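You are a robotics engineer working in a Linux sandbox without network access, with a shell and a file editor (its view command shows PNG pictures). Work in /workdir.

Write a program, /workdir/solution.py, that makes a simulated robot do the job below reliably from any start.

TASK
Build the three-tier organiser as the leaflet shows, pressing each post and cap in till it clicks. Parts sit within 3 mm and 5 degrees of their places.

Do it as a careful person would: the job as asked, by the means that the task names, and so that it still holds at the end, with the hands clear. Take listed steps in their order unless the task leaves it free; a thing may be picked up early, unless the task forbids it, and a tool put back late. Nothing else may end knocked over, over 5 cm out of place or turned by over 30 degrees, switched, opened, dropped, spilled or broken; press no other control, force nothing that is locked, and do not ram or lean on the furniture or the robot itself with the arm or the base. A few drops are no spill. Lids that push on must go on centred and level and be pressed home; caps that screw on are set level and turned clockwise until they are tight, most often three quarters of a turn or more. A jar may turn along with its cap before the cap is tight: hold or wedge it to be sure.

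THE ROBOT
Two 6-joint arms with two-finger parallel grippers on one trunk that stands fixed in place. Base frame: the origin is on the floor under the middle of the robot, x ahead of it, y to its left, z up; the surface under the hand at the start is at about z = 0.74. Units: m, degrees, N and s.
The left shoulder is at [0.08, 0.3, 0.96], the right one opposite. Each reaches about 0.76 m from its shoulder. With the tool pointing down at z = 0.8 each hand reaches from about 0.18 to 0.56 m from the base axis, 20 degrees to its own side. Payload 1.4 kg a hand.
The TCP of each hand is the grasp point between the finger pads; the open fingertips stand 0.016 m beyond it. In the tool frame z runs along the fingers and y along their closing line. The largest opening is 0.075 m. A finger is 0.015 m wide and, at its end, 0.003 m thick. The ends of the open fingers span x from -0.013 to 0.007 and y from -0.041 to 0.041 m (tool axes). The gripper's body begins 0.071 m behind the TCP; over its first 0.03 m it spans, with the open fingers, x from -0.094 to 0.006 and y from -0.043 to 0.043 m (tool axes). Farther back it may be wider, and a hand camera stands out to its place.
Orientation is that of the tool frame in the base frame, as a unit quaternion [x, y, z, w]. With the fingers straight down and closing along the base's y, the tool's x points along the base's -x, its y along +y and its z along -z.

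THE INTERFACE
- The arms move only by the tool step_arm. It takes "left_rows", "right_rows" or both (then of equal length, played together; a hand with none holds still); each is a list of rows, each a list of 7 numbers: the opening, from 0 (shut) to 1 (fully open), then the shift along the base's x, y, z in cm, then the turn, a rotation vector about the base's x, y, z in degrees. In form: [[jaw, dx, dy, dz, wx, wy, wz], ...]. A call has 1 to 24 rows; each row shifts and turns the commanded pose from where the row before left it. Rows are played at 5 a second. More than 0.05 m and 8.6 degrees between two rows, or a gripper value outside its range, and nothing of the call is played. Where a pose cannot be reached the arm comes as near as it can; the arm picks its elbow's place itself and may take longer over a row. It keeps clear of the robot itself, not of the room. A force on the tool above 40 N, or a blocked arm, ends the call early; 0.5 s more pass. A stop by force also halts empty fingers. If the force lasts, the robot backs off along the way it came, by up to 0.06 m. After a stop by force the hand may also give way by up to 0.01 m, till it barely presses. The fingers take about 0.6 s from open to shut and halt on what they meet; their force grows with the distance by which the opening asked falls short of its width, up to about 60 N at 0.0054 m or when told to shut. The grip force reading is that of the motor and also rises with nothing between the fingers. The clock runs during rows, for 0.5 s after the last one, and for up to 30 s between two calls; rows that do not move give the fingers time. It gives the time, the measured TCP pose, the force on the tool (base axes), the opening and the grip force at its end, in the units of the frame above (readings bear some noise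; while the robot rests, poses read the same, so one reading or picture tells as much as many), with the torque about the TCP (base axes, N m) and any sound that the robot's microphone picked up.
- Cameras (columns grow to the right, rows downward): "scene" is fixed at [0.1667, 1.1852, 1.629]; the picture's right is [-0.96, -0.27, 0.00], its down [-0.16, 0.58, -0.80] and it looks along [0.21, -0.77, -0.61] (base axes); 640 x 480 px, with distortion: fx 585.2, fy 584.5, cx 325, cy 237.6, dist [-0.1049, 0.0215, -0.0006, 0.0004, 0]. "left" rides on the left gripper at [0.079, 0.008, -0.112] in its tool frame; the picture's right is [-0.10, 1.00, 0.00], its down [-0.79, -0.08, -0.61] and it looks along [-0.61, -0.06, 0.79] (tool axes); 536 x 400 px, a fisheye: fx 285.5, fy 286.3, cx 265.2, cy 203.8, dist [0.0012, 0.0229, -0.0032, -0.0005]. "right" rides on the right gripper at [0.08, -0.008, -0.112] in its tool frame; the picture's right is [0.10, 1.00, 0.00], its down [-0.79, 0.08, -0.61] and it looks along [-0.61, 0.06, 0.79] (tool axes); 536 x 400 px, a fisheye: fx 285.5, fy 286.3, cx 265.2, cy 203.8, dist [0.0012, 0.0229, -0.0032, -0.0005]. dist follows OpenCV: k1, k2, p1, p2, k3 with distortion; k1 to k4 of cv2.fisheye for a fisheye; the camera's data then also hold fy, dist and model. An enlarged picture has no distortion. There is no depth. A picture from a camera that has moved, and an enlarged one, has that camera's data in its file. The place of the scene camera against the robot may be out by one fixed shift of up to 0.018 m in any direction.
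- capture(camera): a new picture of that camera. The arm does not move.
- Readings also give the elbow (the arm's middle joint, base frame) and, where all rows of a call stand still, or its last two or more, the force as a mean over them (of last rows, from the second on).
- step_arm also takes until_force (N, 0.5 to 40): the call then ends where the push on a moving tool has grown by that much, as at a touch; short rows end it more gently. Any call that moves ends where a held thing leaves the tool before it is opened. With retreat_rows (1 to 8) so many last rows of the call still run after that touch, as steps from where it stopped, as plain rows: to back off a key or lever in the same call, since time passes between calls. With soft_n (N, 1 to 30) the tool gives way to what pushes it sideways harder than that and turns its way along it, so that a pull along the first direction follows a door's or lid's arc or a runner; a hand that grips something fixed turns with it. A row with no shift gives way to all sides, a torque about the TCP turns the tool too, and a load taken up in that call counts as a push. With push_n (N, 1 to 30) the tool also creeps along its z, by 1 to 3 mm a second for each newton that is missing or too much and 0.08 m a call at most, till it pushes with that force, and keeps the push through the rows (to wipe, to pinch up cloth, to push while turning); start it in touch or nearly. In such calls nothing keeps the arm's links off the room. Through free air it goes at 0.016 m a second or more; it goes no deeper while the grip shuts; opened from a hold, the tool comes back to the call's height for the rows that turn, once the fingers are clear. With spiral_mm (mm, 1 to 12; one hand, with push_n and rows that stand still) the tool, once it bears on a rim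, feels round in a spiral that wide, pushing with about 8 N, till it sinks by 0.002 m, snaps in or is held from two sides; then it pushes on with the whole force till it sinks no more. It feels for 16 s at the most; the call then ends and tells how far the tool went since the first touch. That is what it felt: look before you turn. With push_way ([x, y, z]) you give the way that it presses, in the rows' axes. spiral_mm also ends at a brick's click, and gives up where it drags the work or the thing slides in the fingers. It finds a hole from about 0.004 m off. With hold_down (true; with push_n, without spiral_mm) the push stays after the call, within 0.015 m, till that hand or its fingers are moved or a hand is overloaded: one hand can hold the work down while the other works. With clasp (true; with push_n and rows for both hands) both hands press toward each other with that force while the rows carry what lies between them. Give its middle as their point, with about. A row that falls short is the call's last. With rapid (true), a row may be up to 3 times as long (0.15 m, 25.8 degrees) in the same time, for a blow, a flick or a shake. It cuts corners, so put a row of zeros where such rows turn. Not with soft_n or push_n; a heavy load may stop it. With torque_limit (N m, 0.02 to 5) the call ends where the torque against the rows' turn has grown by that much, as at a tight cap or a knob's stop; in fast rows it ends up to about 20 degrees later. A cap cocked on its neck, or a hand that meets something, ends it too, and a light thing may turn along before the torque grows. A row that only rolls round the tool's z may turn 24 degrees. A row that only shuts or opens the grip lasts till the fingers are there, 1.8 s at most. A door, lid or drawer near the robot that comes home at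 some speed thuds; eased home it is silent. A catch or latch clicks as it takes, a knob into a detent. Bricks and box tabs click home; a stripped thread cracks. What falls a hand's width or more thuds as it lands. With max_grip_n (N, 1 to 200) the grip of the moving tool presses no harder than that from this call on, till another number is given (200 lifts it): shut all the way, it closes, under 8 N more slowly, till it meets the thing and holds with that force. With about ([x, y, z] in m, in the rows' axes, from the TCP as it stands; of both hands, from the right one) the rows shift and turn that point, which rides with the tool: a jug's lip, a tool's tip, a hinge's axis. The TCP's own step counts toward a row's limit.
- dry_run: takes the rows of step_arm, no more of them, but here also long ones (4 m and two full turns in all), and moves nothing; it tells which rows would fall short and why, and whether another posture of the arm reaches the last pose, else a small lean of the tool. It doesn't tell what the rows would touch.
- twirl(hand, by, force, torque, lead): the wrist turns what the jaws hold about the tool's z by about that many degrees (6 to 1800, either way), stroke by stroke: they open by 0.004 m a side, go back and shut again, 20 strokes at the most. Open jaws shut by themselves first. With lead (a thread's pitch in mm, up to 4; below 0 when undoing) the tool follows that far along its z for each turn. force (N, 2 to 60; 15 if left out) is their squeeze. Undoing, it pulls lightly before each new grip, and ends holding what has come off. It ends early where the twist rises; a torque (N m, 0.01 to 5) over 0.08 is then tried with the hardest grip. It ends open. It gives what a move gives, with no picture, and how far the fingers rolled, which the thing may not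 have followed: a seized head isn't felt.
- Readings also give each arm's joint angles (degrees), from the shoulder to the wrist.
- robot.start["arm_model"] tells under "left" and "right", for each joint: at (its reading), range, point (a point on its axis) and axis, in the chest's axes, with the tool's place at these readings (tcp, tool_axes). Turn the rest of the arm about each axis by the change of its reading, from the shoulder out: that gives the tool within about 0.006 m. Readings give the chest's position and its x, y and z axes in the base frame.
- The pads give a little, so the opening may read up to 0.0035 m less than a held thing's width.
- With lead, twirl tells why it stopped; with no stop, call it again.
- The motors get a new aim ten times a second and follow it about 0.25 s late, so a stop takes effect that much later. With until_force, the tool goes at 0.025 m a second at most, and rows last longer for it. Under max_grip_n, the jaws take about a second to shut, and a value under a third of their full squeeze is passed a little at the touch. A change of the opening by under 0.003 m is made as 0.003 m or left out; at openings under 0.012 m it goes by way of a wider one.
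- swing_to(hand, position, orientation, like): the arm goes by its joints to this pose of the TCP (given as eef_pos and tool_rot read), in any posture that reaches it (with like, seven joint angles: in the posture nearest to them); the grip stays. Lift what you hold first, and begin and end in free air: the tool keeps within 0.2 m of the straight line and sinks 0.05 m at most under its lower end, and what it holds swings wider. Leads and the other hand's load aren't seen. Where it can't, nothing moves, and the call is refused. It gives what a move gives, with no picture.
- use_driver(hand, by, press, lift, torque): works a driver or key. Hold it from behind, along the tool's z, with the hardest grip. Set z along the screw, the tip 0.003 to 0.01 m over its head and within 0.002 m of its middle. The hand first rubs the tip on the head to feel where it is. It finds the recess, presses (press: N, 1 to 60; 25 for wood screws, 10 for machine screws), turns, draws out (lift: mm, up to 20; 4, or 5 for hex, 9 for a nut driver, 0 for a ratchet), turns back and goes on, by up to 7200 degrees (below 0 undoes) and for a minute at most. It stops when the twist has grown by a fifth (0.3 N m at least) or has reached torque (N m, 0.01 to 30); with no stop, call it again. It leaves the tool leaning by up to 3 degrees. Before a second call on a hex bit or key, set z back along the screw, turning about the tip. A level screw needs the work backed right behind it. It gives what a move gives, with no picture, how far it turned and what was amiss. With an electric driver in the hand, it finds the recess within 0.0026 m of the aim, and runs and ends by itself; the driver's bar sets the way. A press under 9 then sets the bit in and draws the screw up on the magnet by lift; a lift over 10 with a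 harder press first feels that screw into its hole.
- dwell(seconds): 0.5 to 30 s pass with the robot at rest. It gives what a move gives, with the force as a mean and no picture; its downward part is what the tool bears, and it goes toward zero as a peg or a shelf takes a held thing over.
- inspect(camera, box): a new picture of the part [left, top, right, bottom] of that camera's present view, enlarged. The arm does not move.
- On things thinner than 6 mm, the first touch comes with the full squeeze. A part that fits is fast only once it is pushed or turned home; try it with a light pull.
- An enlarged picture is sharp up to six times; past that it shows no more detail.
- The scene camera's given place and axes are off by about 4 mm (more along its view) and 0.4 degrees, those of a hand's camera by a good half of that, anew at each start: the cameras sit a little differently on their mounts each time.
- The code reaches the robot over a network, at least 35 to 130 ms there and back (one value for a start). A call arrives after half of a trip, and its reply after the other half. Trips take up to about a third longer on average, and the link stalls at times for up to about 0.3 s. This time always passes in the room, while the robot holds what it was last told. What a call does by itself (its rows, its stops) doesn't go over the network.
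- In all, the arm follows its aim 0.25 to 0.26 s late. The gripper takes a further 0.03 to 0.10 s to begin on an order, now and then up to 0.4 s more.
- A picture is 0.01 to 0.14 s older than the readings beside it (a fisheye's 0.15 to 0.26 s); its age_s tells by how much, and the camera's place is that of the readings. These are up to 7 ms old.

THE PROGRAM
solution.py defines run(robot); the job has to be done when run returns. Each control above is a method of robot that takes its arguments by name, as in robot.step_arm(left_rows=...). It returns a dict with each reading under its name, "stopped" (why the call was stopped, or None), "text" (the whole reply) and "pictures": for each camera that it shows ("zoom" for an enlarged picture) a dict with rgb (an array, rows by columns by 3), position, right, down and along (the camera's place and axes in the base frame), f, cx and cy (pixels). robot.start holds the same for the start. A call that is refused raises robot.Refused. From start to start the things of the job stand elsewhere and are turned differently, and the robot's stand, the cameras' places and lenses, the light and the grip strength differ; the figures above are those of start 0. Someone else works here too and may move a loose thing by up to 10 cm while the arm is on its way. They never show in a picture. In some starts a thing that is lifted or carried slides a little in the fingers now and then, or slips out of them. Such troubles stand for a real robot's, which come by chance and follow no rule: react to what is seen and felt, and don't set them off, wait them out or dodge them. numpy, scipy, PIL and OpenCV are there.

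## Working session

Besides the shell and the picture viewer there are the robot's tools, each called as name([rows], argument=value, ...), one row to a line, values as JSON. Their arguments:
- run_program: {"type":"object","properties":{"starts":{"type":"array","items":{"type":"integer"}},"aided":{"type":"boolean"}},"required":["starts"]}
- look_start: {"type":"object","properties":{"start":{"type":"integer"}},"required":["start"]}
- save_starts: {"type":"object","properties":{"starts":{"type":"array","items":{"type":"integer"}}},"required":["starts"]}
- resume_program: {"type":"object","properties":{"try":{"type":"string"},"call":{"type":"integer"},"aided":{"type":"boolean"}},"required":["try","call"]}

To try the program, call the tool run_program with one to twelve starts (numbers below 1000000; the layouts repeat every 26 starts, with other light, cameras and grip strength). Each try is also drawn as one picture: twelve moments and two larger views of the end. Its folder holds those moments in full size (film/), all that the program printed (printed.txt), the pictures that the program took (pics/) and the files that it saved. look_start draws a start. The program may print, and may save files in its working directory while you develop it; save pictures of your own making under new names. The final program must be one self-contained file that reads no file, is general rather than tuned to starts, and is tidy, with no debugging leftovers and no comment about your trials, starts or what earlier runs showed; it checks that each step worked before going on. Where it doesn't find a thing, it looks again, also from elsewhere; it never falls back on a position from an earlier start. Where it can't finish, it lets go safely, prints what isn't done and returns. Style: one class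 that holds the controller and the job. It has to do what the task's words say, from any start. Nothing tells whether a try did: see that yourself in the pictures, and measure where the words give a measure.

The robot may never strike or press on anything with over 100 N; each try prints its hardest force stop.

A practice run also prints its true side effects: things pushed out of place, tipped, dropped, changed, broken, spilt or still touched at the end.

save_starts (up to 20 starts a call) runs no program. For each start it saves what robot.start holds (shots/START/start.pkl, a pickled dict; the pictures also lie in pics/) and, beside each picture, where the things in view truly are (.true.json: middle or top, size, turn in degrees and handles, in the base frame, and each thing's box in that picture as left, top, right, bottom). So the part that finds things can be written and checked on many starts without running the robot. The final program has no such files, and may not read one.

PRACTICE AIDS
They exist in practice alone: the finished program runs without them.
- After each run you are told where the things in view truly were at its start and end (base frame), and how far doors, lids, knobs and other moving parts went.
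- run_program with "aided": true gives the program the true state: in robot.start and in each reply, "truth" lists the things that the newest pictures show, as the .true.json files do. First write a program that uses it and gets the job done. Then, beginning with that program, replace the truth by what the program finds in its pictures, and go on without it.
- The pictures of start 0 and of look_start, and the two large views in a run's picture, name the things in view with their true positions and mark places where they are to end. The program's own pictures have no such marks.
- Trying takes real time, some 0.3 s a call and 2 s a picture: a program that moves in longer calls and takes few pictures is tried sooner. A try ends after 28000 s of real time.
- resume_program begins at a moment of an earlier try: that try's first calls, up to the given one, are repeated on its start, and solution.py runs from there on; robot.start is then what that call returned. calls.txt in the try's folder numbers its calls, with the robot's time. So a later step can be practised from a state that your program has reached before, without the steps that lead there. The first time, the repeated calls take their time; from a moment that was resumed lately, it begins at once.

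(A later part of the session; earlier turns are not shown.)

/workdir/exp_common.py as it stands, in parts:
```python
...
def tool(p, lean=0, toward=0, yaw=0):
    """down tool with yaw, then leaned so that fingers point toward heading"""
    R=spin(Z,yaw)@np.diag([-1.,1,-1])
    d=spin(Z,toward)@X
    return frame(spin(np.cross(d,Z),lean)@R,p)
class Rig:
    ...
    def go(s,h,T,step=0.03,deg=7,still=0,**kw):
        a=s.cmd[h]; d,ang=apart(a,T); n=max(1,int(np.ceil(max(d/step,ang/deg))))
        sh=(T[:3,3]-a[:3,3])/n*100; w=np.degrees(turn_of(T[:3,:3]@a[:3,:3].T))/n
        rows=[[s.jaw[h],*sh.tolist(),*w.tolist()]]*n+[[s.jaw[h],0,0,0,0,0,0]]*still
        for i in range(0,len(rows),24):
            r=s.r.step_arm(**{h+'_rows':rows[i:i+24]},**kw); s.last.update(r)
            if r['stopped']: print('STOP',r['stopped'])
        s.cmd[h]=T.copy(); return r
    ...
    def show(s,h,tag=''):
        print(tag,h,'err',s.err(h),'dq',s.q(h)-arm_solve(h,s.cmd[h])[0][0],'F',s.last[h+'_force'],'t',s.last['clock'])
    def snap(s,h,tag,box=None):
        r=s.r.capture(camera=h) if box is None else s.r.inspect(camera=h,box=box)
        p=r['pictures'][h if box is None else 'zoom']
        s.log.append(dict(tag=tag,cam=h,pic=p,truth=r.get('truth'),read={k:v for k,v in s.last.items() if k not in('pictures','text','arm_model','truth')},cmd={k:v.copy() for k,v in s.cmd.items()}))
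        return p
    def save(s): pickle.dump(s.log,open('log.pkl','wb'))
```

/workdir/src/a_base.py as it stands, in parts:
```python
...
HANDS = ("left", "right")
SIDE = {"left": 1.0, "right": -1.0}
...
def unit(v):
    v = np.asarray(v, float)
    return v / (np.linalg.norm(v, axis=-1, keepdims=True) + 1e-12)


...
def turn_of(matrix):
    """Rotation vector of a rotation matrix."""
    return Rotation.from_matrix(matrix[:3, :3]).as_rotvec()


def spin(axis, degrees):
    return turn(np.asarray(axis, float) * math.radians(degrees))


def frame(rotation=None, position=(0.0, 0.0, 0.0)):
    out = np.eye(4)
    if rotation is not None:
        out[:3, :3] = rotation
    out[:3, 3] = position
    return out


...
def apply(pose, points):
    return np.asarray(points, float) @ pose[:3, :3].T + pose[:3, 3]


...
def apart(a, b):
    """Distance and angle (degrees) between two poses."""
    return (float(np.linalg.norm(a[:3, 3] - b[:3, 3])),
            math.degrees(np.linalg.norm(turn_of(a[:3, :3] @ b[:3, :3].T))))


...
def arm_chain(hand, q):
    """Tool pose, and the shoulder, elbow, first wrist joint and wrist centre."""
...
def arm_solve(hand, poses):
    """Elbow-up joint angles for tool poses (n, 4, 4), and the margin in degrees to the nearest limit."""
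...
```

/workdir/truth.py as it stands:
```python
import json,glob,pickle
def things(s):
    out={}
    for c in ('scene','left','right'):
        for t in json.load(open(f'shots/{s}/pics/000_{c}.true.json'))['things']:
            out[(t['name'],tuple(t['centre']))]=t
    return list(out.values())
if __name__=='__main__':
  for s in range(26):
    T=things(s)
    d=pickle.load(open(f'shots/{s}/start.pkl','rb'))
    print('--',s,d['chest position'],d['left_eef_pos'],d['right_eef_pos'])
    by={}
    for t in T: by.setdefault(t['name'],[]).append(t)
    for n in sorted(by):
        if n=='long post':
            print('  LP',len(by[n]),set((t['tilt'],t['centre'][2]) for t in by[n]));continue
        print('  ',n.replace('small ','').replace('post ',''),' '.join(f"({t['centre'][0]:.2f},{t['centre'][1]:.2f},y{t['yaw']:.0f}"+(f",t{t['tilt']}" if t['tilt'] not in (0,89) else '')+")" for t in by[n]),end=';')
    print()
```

```bash
cd /workdir
cat >> exp_common.py <<'E'
    def goq(s,h,T,deg=6):
        qa=arm_solve(h,s.cmd[h])[0][0]; qb=arm_solve(h,T)[0][0]
        n=int(np.ceil(np.abs(qb-qa).sum()/deg))+1; rows=[]; a=s.cmd[h]
        for i in range(1,n+1):
            b=arm_chain(h,qa+(qb-qa)*i/n)[0]
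            if apart(a,b)[0]<0.02 and apart(a,b)[1]<3 and i<n: continue
            k=int(np.ceil(max(apart(a,b)[0]/0.045,apart(a,b)[1]/8,1)))
            rows+=[[s.jaw[h],*((b[:3,3]-a[:3,3])*100/k).tolist(),*(np.degrees(turn_of(b[:3,:3]@a[:3,:3].T))/k).tolist()]]*k; a=b
        for i in range(0,len(rows),24):
            r=s.r.step_arm(**{h+'_rows':rows[i:i+24]}); s.last.update(r)
            if r['stopped']: print('STOP',r['stopped'])
        s.cmd[h]=T.copy()
CAMT={h:frame(np.array([[-0.098*SIDE[h],0.995,0],[-0.787,-0.0776*SIDE[h],-0.612],[-0.609,-0.0606*SIDE[h],0.791]]).T,[0.0795,0.008*SIDE[h],-0.112]) for h in HANDS}
def pixel(p,P):
    c=(np.asarray(P)-p['position'])@np.c_[p['right'],p['down'],p['along']]
    r=np.hypot(c[0],c[1]);th=np.arctan2(r,c[2])
    if p.get('model')=='fisheye': return np.array([p['cx'],p['cy']])+p['f']*th*(1+0.0229*th**4)*c[:2]/r
    return np.array([p['cx'],p['cy']])+p['f']*c[:2]/c[2]
E
cat > e2.py <<'E'
def run(robot):
    g=Rig(robot); rng=np.random.default_rng(1)
    tr={t['name']:t for t in robot.start['truth']}
    for h,names in (('left',['small green tray','small cream tray']),('right',['small cream tray','small blue tray'])):
        home=g.cmd[h].copy(); n=0
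        for name in names:
          C=np.array(tr[name]['centre']); k=0
          for it in range(40000):
            T=tool([0,0,0],rng.uniform(0,55),rng.uniform(-120,120),rng.uniform(-130,130))
            cam=T@CAMT[h]; d=T[:3,:3]@unit([-0.27,0,1])
            T[:3,3]=C-d*rng.uniform(0.24,0.40)-cam[:3,3]
            q,m=arm_solve(h,T)
            if m[0]<4 or T[2,3]<0.89 or (T@CAMT[h])[2,3]<0.93 or T[0,3]<0.25 or T[0,3]>0.66 or T[1,3]*SIDE[h]<-0.12 or T[1,3]>0.25: continue
            qa=arm_solve(h,g.cmd[h])[0][0]
            if min(min(apply(arm_chain(h,qa+(q[0]-qa)*u)[0],[[0,0,0.016],[0.09,0,-0.112],[-0.094,0,-0.071]])[:,2]) for u in np.linspace(0,1,20))<0.875: continue
            g.goq(h,T); g.go(h,T,still=2); g.show(h,name)
            p=g.snap(h,name); u=pixel(p,C); w=285*0.125/np.linalg.norm(C-p['position'])*1.25
            g.snap(h,name,[int(max(0,u[0]-w)),int(max(0,u[1]-w*.75)),int(min(536,u[0]+w)),int(min(400,u[1]+w*.75))])
            k+=1
            if k>=12: break
        g.goq(h,home)
    g.save()
E
cat src/a_base.py exp_common.py e2.py > solution.py
```

```text
(no output)
```

run_program(starts=[19], aided=true)

```text
start 19: the program ran to its end; ended at 308 s after 211 calls; force stops 0; side effects: none; picture: runs/005_start19/film.png
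truly, at the start (base frame, m): small cream tray middle [0.49, -0.07, 0.759], turned -90.0 degrees; small green tray middle [0.549, 0.183, 0.755], turned 54.0 degrees; small blue tray middle [0.699, -0.27, 0.755], turned -171.0 degrees; long post middle [0.387, 0.247, 0.8], turned -88.0 degrees; long post middle [0.388, 0.199, 0.8], turned -88.0 degrees; long post middle [0.39, 0.151, 0.8], turned -88.0 degrees; long post middle [0.391, 0.103, 0.8], turned -88.0 degrees; short post middle [0.524, -0.354, 0.75], turned -152.0 degrees; short post middle [0.628, -0.046, 0.75], turned 137.0 degrees; short post middle [0.577, -0.439, 0.75], turned 71.0 degrees; short post middle [0.351, -0.155, 0.75], turned -154.0 degrees; post cap middle [0.32, 0.223, 0.753], turned -70.0 degrees; post cap middle [0.556, 0.351, 0.753], turned -179.0 degrees; post cap middle [0.506, -0.236, 0.753], turned -88.0 degrees; post cap middle [0.323, -0.431, 0.753], turned 92.0 degrees; post holder middle [0.38, -0.37, 0.75], turned -90.0 degrees
truly, at the end (base frame, m): small cream tray middle [0.49, -0.07, 0.759], turned -90.0 degrees; small green tray middle [0.549, 0.183, 0.755], turned 54.0 degrees; small blue tray middle [0.699, -0.27, 0.755], turned -171.0 degrees; long post middle [0.387, 0.247, 0.8], turned -88.0 degrees; long post middle [0.388, 0.199, 0.8], turned -88.0 degrees; long post middle [0.39, 0.151, 0.8], turned -88.0 degrees; long post middle [0.391, 0.103, 0.8], turned -88.0 degrees; short post middle [0.524, -0.354, 0.75], turned -152.0 degrees; short post middle [0.628, -0.046, 0.75], turned 137.0 degrees; short post middle [0.577, -0.439, 0.75], turned 71.0 degrees; short post middle [0.351, -0.155, 0.75], turned -154.0 degrees; post cap middle [0.32, 0.223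, 0.753], turned -70.0 degrees; post cap middle [0.556, 0.351, 0.753], turned -179.0 degrees; post cap middle [0.506, -0.236, 0.753], turned -88.0 degrees; post cap middle [0.323, -0.431, 0.753], turned 92.0 degrees; post holder middle [0.38, -0.37, 0.75], turned -90.0 degrees
0.05 -1.33 -5.12 -0.88  0.51  0.43] dq [ 0.08  0.88 -0.49  0.71  0.65 -0.91] F [2.7, -0.2, -0.9] t 194.3
small cream tray right err [-0.31 -0.57  3.08  0.77 -0.99  0.55] dq [-0.29 -0.74  0.84 -0.84 -0.71 -0.83] F [-4.2, 0.1, -0.8] t 200.1
small cream tray right err [-0.66  0.21 -5.58 -0.3   1.07 -0.61] dq [-0.13  1.08 -0.58  0.65 -0.44  0.77] F [2.2, 2.9, 0.5] t 209.6
small cream tray right err [-0.53 -1.13 -5.39 -1.09  0.44  0.66] dq [ 0.22  0.75 -0.15  0.29  0.62 -0.74] F [1.4, 1.7, -0.2] t 217.1
small cream tray right err [-0.54  1.03 -4.56 -0.04  1.   -0.23] dq [ 0.03  0.95 -0.47  0.34 -0.32  0.63] F [1.3, 0.7, -0.8] t 225.6
small cream tray right err [-0.51 -2.11  2.1   0.2  -0.89 -0.66] dq [ 0.1  -0.91  1.11 -0.98  0.66  0.63] F [-2.7, -3.9, -0.7] t 229.9
small cream tray right err [ 0.43 -2.14  1.83  0.65  0.15  0.29] dq [-0.32 -1.2   1.28 -0.9  -0.51 -0.71] F [-2.5, -4.6, -1.4] t 233.3
small blue tray right err [-2.73  0.38  4.89 -0.55 -0.35  0.37] dq [ 0.32 -1.03  0.82 -0.08  0.59 -0.36] F [-3.6, -1.5, -1.2] t 239.0
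small blue tray right err [ -3.06  -1.63 -11.23  -0.76   1.05  -0.61] dq [ 0.1   0.31  1.85 -0.88  0.79  0.32] F [4.1, 0.5, 0.0] t 241.6
small blue tray right err [ 0.18  3.09  6.15  0.46 -0.35  0.8 ] dq [ 0.17 -0.5  -0.36  0.26 -0.57 -0.52] F [-0.1, 0.3, 0.9] t 249.3
small blue tray right err [ 1.12  0.34  0.91 -0.71 -0.05 -0.47] dq [ 0.31 -0.08 -0.2  -0.05  0.83  0.46] F [-3.8, 1.1, -1.2] t 254.5
small blue tray right err [-0.19  0.93  5.85 -1.19 -0.75  0.42] dq [ 0.24 -0.57 -0.58  0.47  0.8  -0.52] F [0.3, 0.7, 1.9] t 260.9
small blue tray right err [ 0.94 -1.54 -5.43  0.37  1.07 -0.18] dq [-0.5   1.01 -0.62  0.55 -0.7   0.2 ] F [3.3, 1.2, 0.3] t 268.5
small blue tray right err [ 0.54 -1.15 -4.64 -1.31  0.97  0.17] dq [ 0.14  0.97 -0.74  0.7   0.73 -0.72] F [2.3, 1.5, -0.1] t 272.6
small blue tray right err [-0.64 -1.04  3.07 -0.49 -0.28 -0.41] dq [-0.02 -0.63  0.32 -0.09  0.56  0.13] F [-4.0, 1.9, -0.7] t 278.6
small blue tray right err [-1.45 -1.01  5.97  0.18 -0.76  0.59] dq [-0.26 -0.99  0.73 -0.26 -0.69 -0.71] F [-4.2, -0.2, -0.6] t 286.7
small blue tray right err [ 0.92 -0.5  -5.78  0.29  0.93 -0.23] dq [-0.25  1.02 -0.53  0.38 -0.27  0.22] F [3.5, 0.4, 0.3] t 293.0
small blue tray right err [-0.69 -1.67  4.42  1.1  -0.51 -0.23] dq [-0.27 -1.47  1.54 -0.92 -0.87  0.22] F [-5.3, -2.3, 0.2] t 299.1
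small blue tray right err [-0.6  -0.7  -4.75 -1.21  0.95  0.36] dq [ 0.05  0.73 -0.16  0.33  0.39 -0.9 ] F [2.8, 1.2, -1.4] t 303.5
```

```bash
cd /workdir; cat > mont.py <<'E'
import sys,glob
from PIL import Image
def mont(ims,out,cols=4,size=(480,360)):
    rows=(len(ims)+cols-1)//cols
    W=Image.new('RGB',(size[0]*cols,size[1]*rows))
    for i,f in enumerate(ims):
        im=Image.open(f) if isinstance(f,str) else Image.fromarray(f)
        im=im.convert('RGB'); s=min(size[0]/im.width,size[1]/im.height)
        W.paste(im.resize((int(im.width*s),int(im.height*s)),Image.LANCZOS),(size[0]*(i%cols),size[1]*(i//cols)))
    W.save(out)
if __name__=='__main__':
    mont(sys.argv[4:],sys.argv[1],int(sys.argv[2]),(int(sys.argv[3]),int(sys.argv[3])*3//4))
E
python3 mont.py pics/m.png 4 480 $(ls runs/005_start19/pics/*.png | sed -n '4,9p;30,31p;54,55p;80,81p')
```

```text
(no output)
```

View /workdir/pics/m.png

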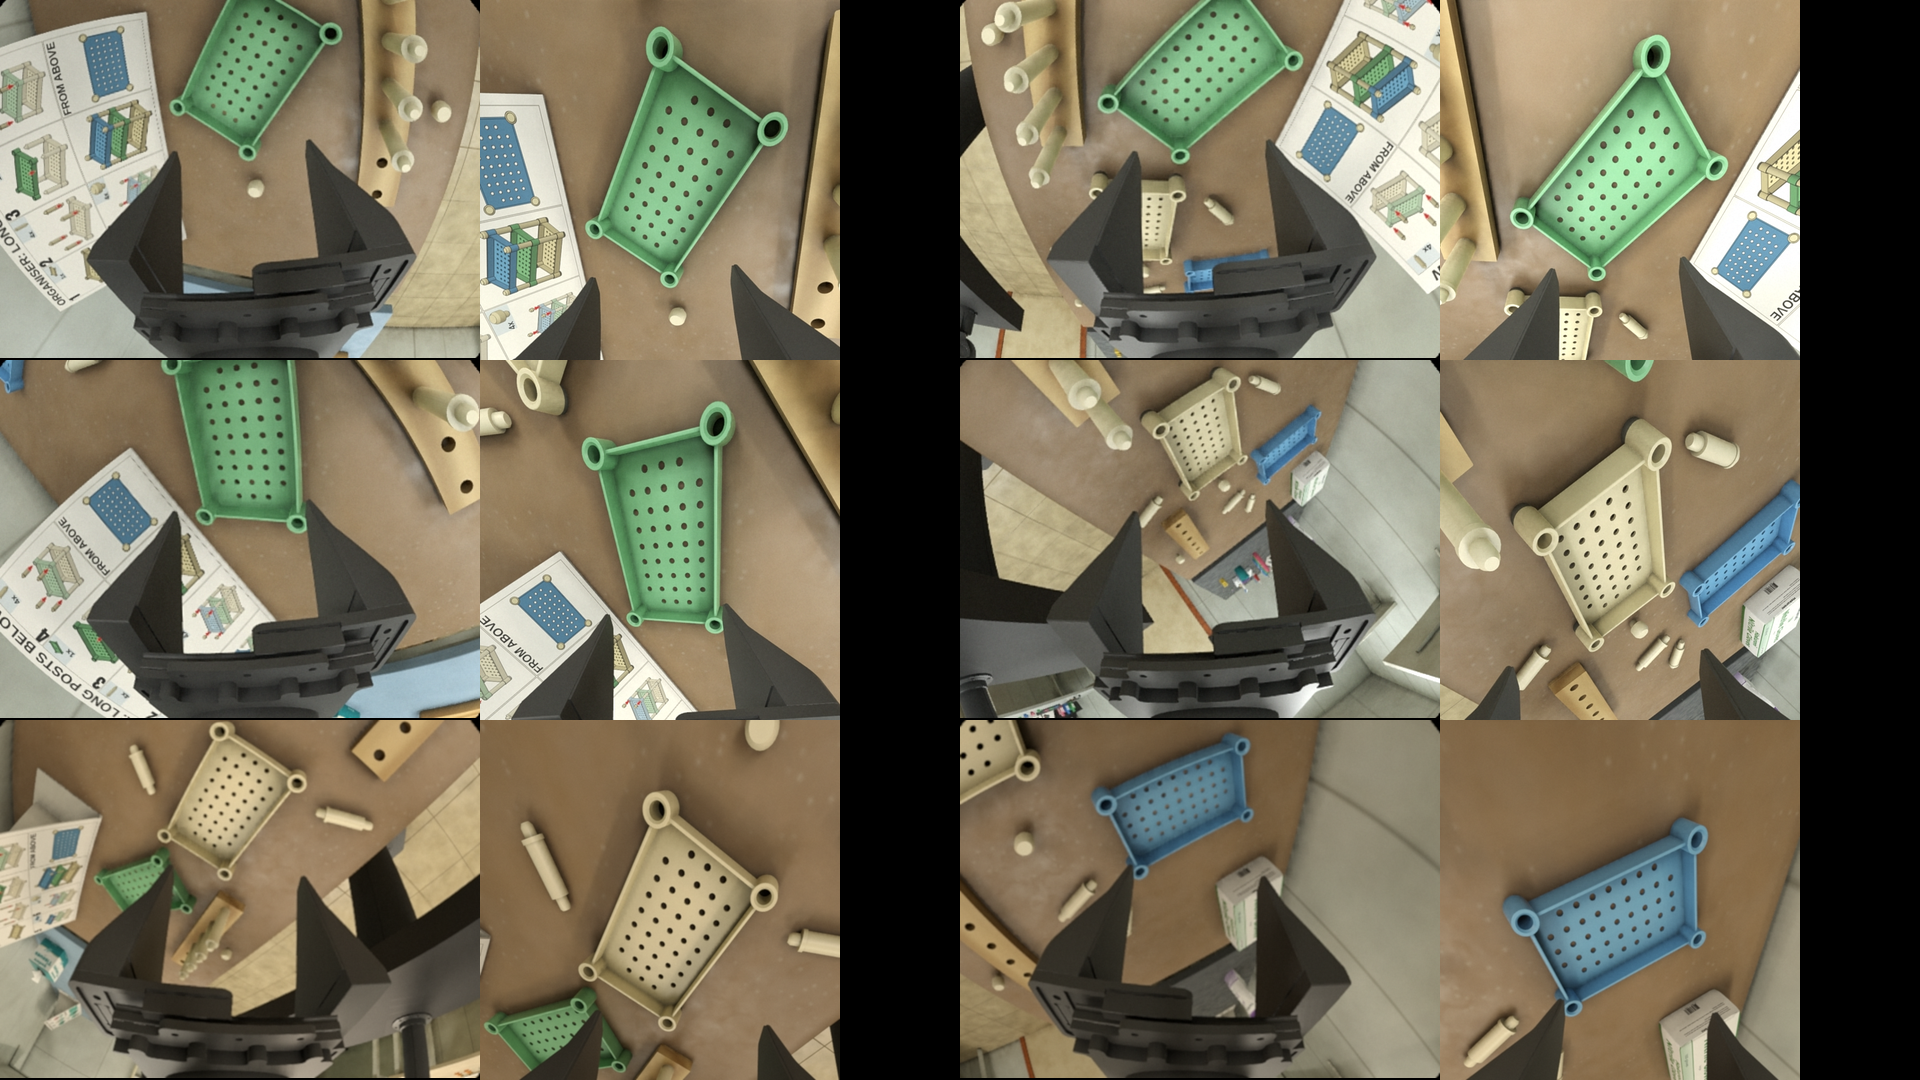

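```bash
cd /workdir; cat > m1.py <<'E'
import json
exec(open('src/a_base.py').read())
np.set_printoptions(precision=2,suppress=True,linewidth=150)
def load(n):
    j=json.load(open(f'runs/003_start19/pics/{n:03d}_zoom.json')); return cv2.imread(f'runs/003_start19/pics/{n:03d}_zoom.png'),j
def hit(j,uv,z):
    uv=np.atleast_2d(uv).astype(float)
    d=np.array(j['along'])+((uv[:,0]-j['cx'])/j['f'])[:,None]*j['right']+((uv[:,1]-j['cy'])/j['f'])[:,None]*j['down']
    return j['position']+d*((z-j['position'][2])/d[:,2])[:,None]
im,j=load(8)
L=lambda P:((P-[0.549,0.183,0.74])@spin(Z,54))*1000
print(L(hit(j,[[189,213],[418,153],[225,355],[464,288],[158,259],[491,243]],0.743)))
print(L(hit(j,[[100,169],[477,71],[552,276],[150,388]],0.77)))
ims=[]
for n,b in ((8,(490,230,610,350)),(7,(260,350,380,470)),(9,(190,280,480,450)),(10,(160,160,360,340)),(11,(140,290,280,460)),(12,(90,330,270,480))):
    im,j=load(n); c=im[b[1]:b[3],b[0]:b[2]]; print(n,j['f'],b)
    ims.append(cv2.resize(c,None,fx=4,fy=4,interpolation=cv2.INTER_CUBIC)[:,:,::-1].copy())
from mont import mont
mont(ims,'pics/m.png',3,(600,480))
E
python3 m1.py; python3 -c "
import pickle
L=pickle.load(open('/workdir/runs/005_start19/log.pkl','rb'))
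for l in L[:4]: print({k:(v if k!='rgb' else v.shape) for k,v in l['pic'].items()})"
```

```text
[[ 49.67 -27.19   3.  ]
 [-57.73 -26.11   3.  ]
 [ 50.66  45.05   3.  ]
 [-57.22  45.5    3.  ]
 [ 68.07  -8.76   3.  ]
 [-75.4   27.97   3.  ]]
[[ 83.48 -44.83  30.  ]
 [-91.64 -43.76  30.  ]
 [-90.54  64.96  30.  ]
 [ 84.98  63.73  30.  ]]
8 2296.1 (490, 230, 610, 350)
7 2214.6 (260, 350, 380, 470)
9 4034.6 (190, 280, 480, 450)
10 6104.5 (160, 160, 360, 340)
11 2173.4 (140, 290, 280, 460)
12 2536.6 (90, 330, 270, 480)
{'position': array([0.4558, 0.1339, 1.0419]), 'right': array([-0.9438,  0.1719, -0.2822]), 'down': array([-0.0182,  0.8255,  0.5641]), 'along': array([ 0.3299,  0.5375, -0.776 ]), 'f': 285.5, 'cx': 265.2, 'cy': 203.8, 'fy': 286.3, 'dist': array([ 0.0012,  0.0229, -0.0032, -0.0005]), 'model': 'fisheye', 'age_s': 0.254, 'rgb': (400, 536, 3)}
{'position': array([0.4558, 0.1339, 1.0419]), 'right': array([-0.9438,  0.1719, -0.2822]), 'down': array([-0.0182,  0.8255,  0.5641]), 'along': array([ 0.33  ,  0.5375, -0.776 ]), 'f': 390.9, 'cx': 265.9, 'cy': 461.3, 'age_s': 0.244, 'rgb': (536, 536, 3)}
{'position': array([0.4997, 0.2689, 1.0226]), 'right': array([0.9833, 0.1391, 0.1179]), 'down': array([ 0.0251, -0.7439,  0.6679]), 'along': array([ 0.1806, -0.6537, -0.7349]), 'f': 285.5, 'cx': 265.2, 'cy': 203.8, 'fy': 286.3, 'dist': array([ 0.0012,  0.0229, -0.0032, -0.0005]), 'model': 'fisheye', 'age_s': 0.229, 'rgb': (400, 536, 3)}
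{'position': array([0.4997, 0.2688, 1.0226]), 'right': array([0.9833, 0.1391, 0.1179]), 'down': array([ 0.0251, -0.7439,  0.6679]), 'along': array([ 0.1806, -0.6537, -0.7349]), 'f': 359.6, 'cx': 257.3, 'cy': 444.3, 'age_s': 0.253, 'rgb': (536, 536, 3)}
```

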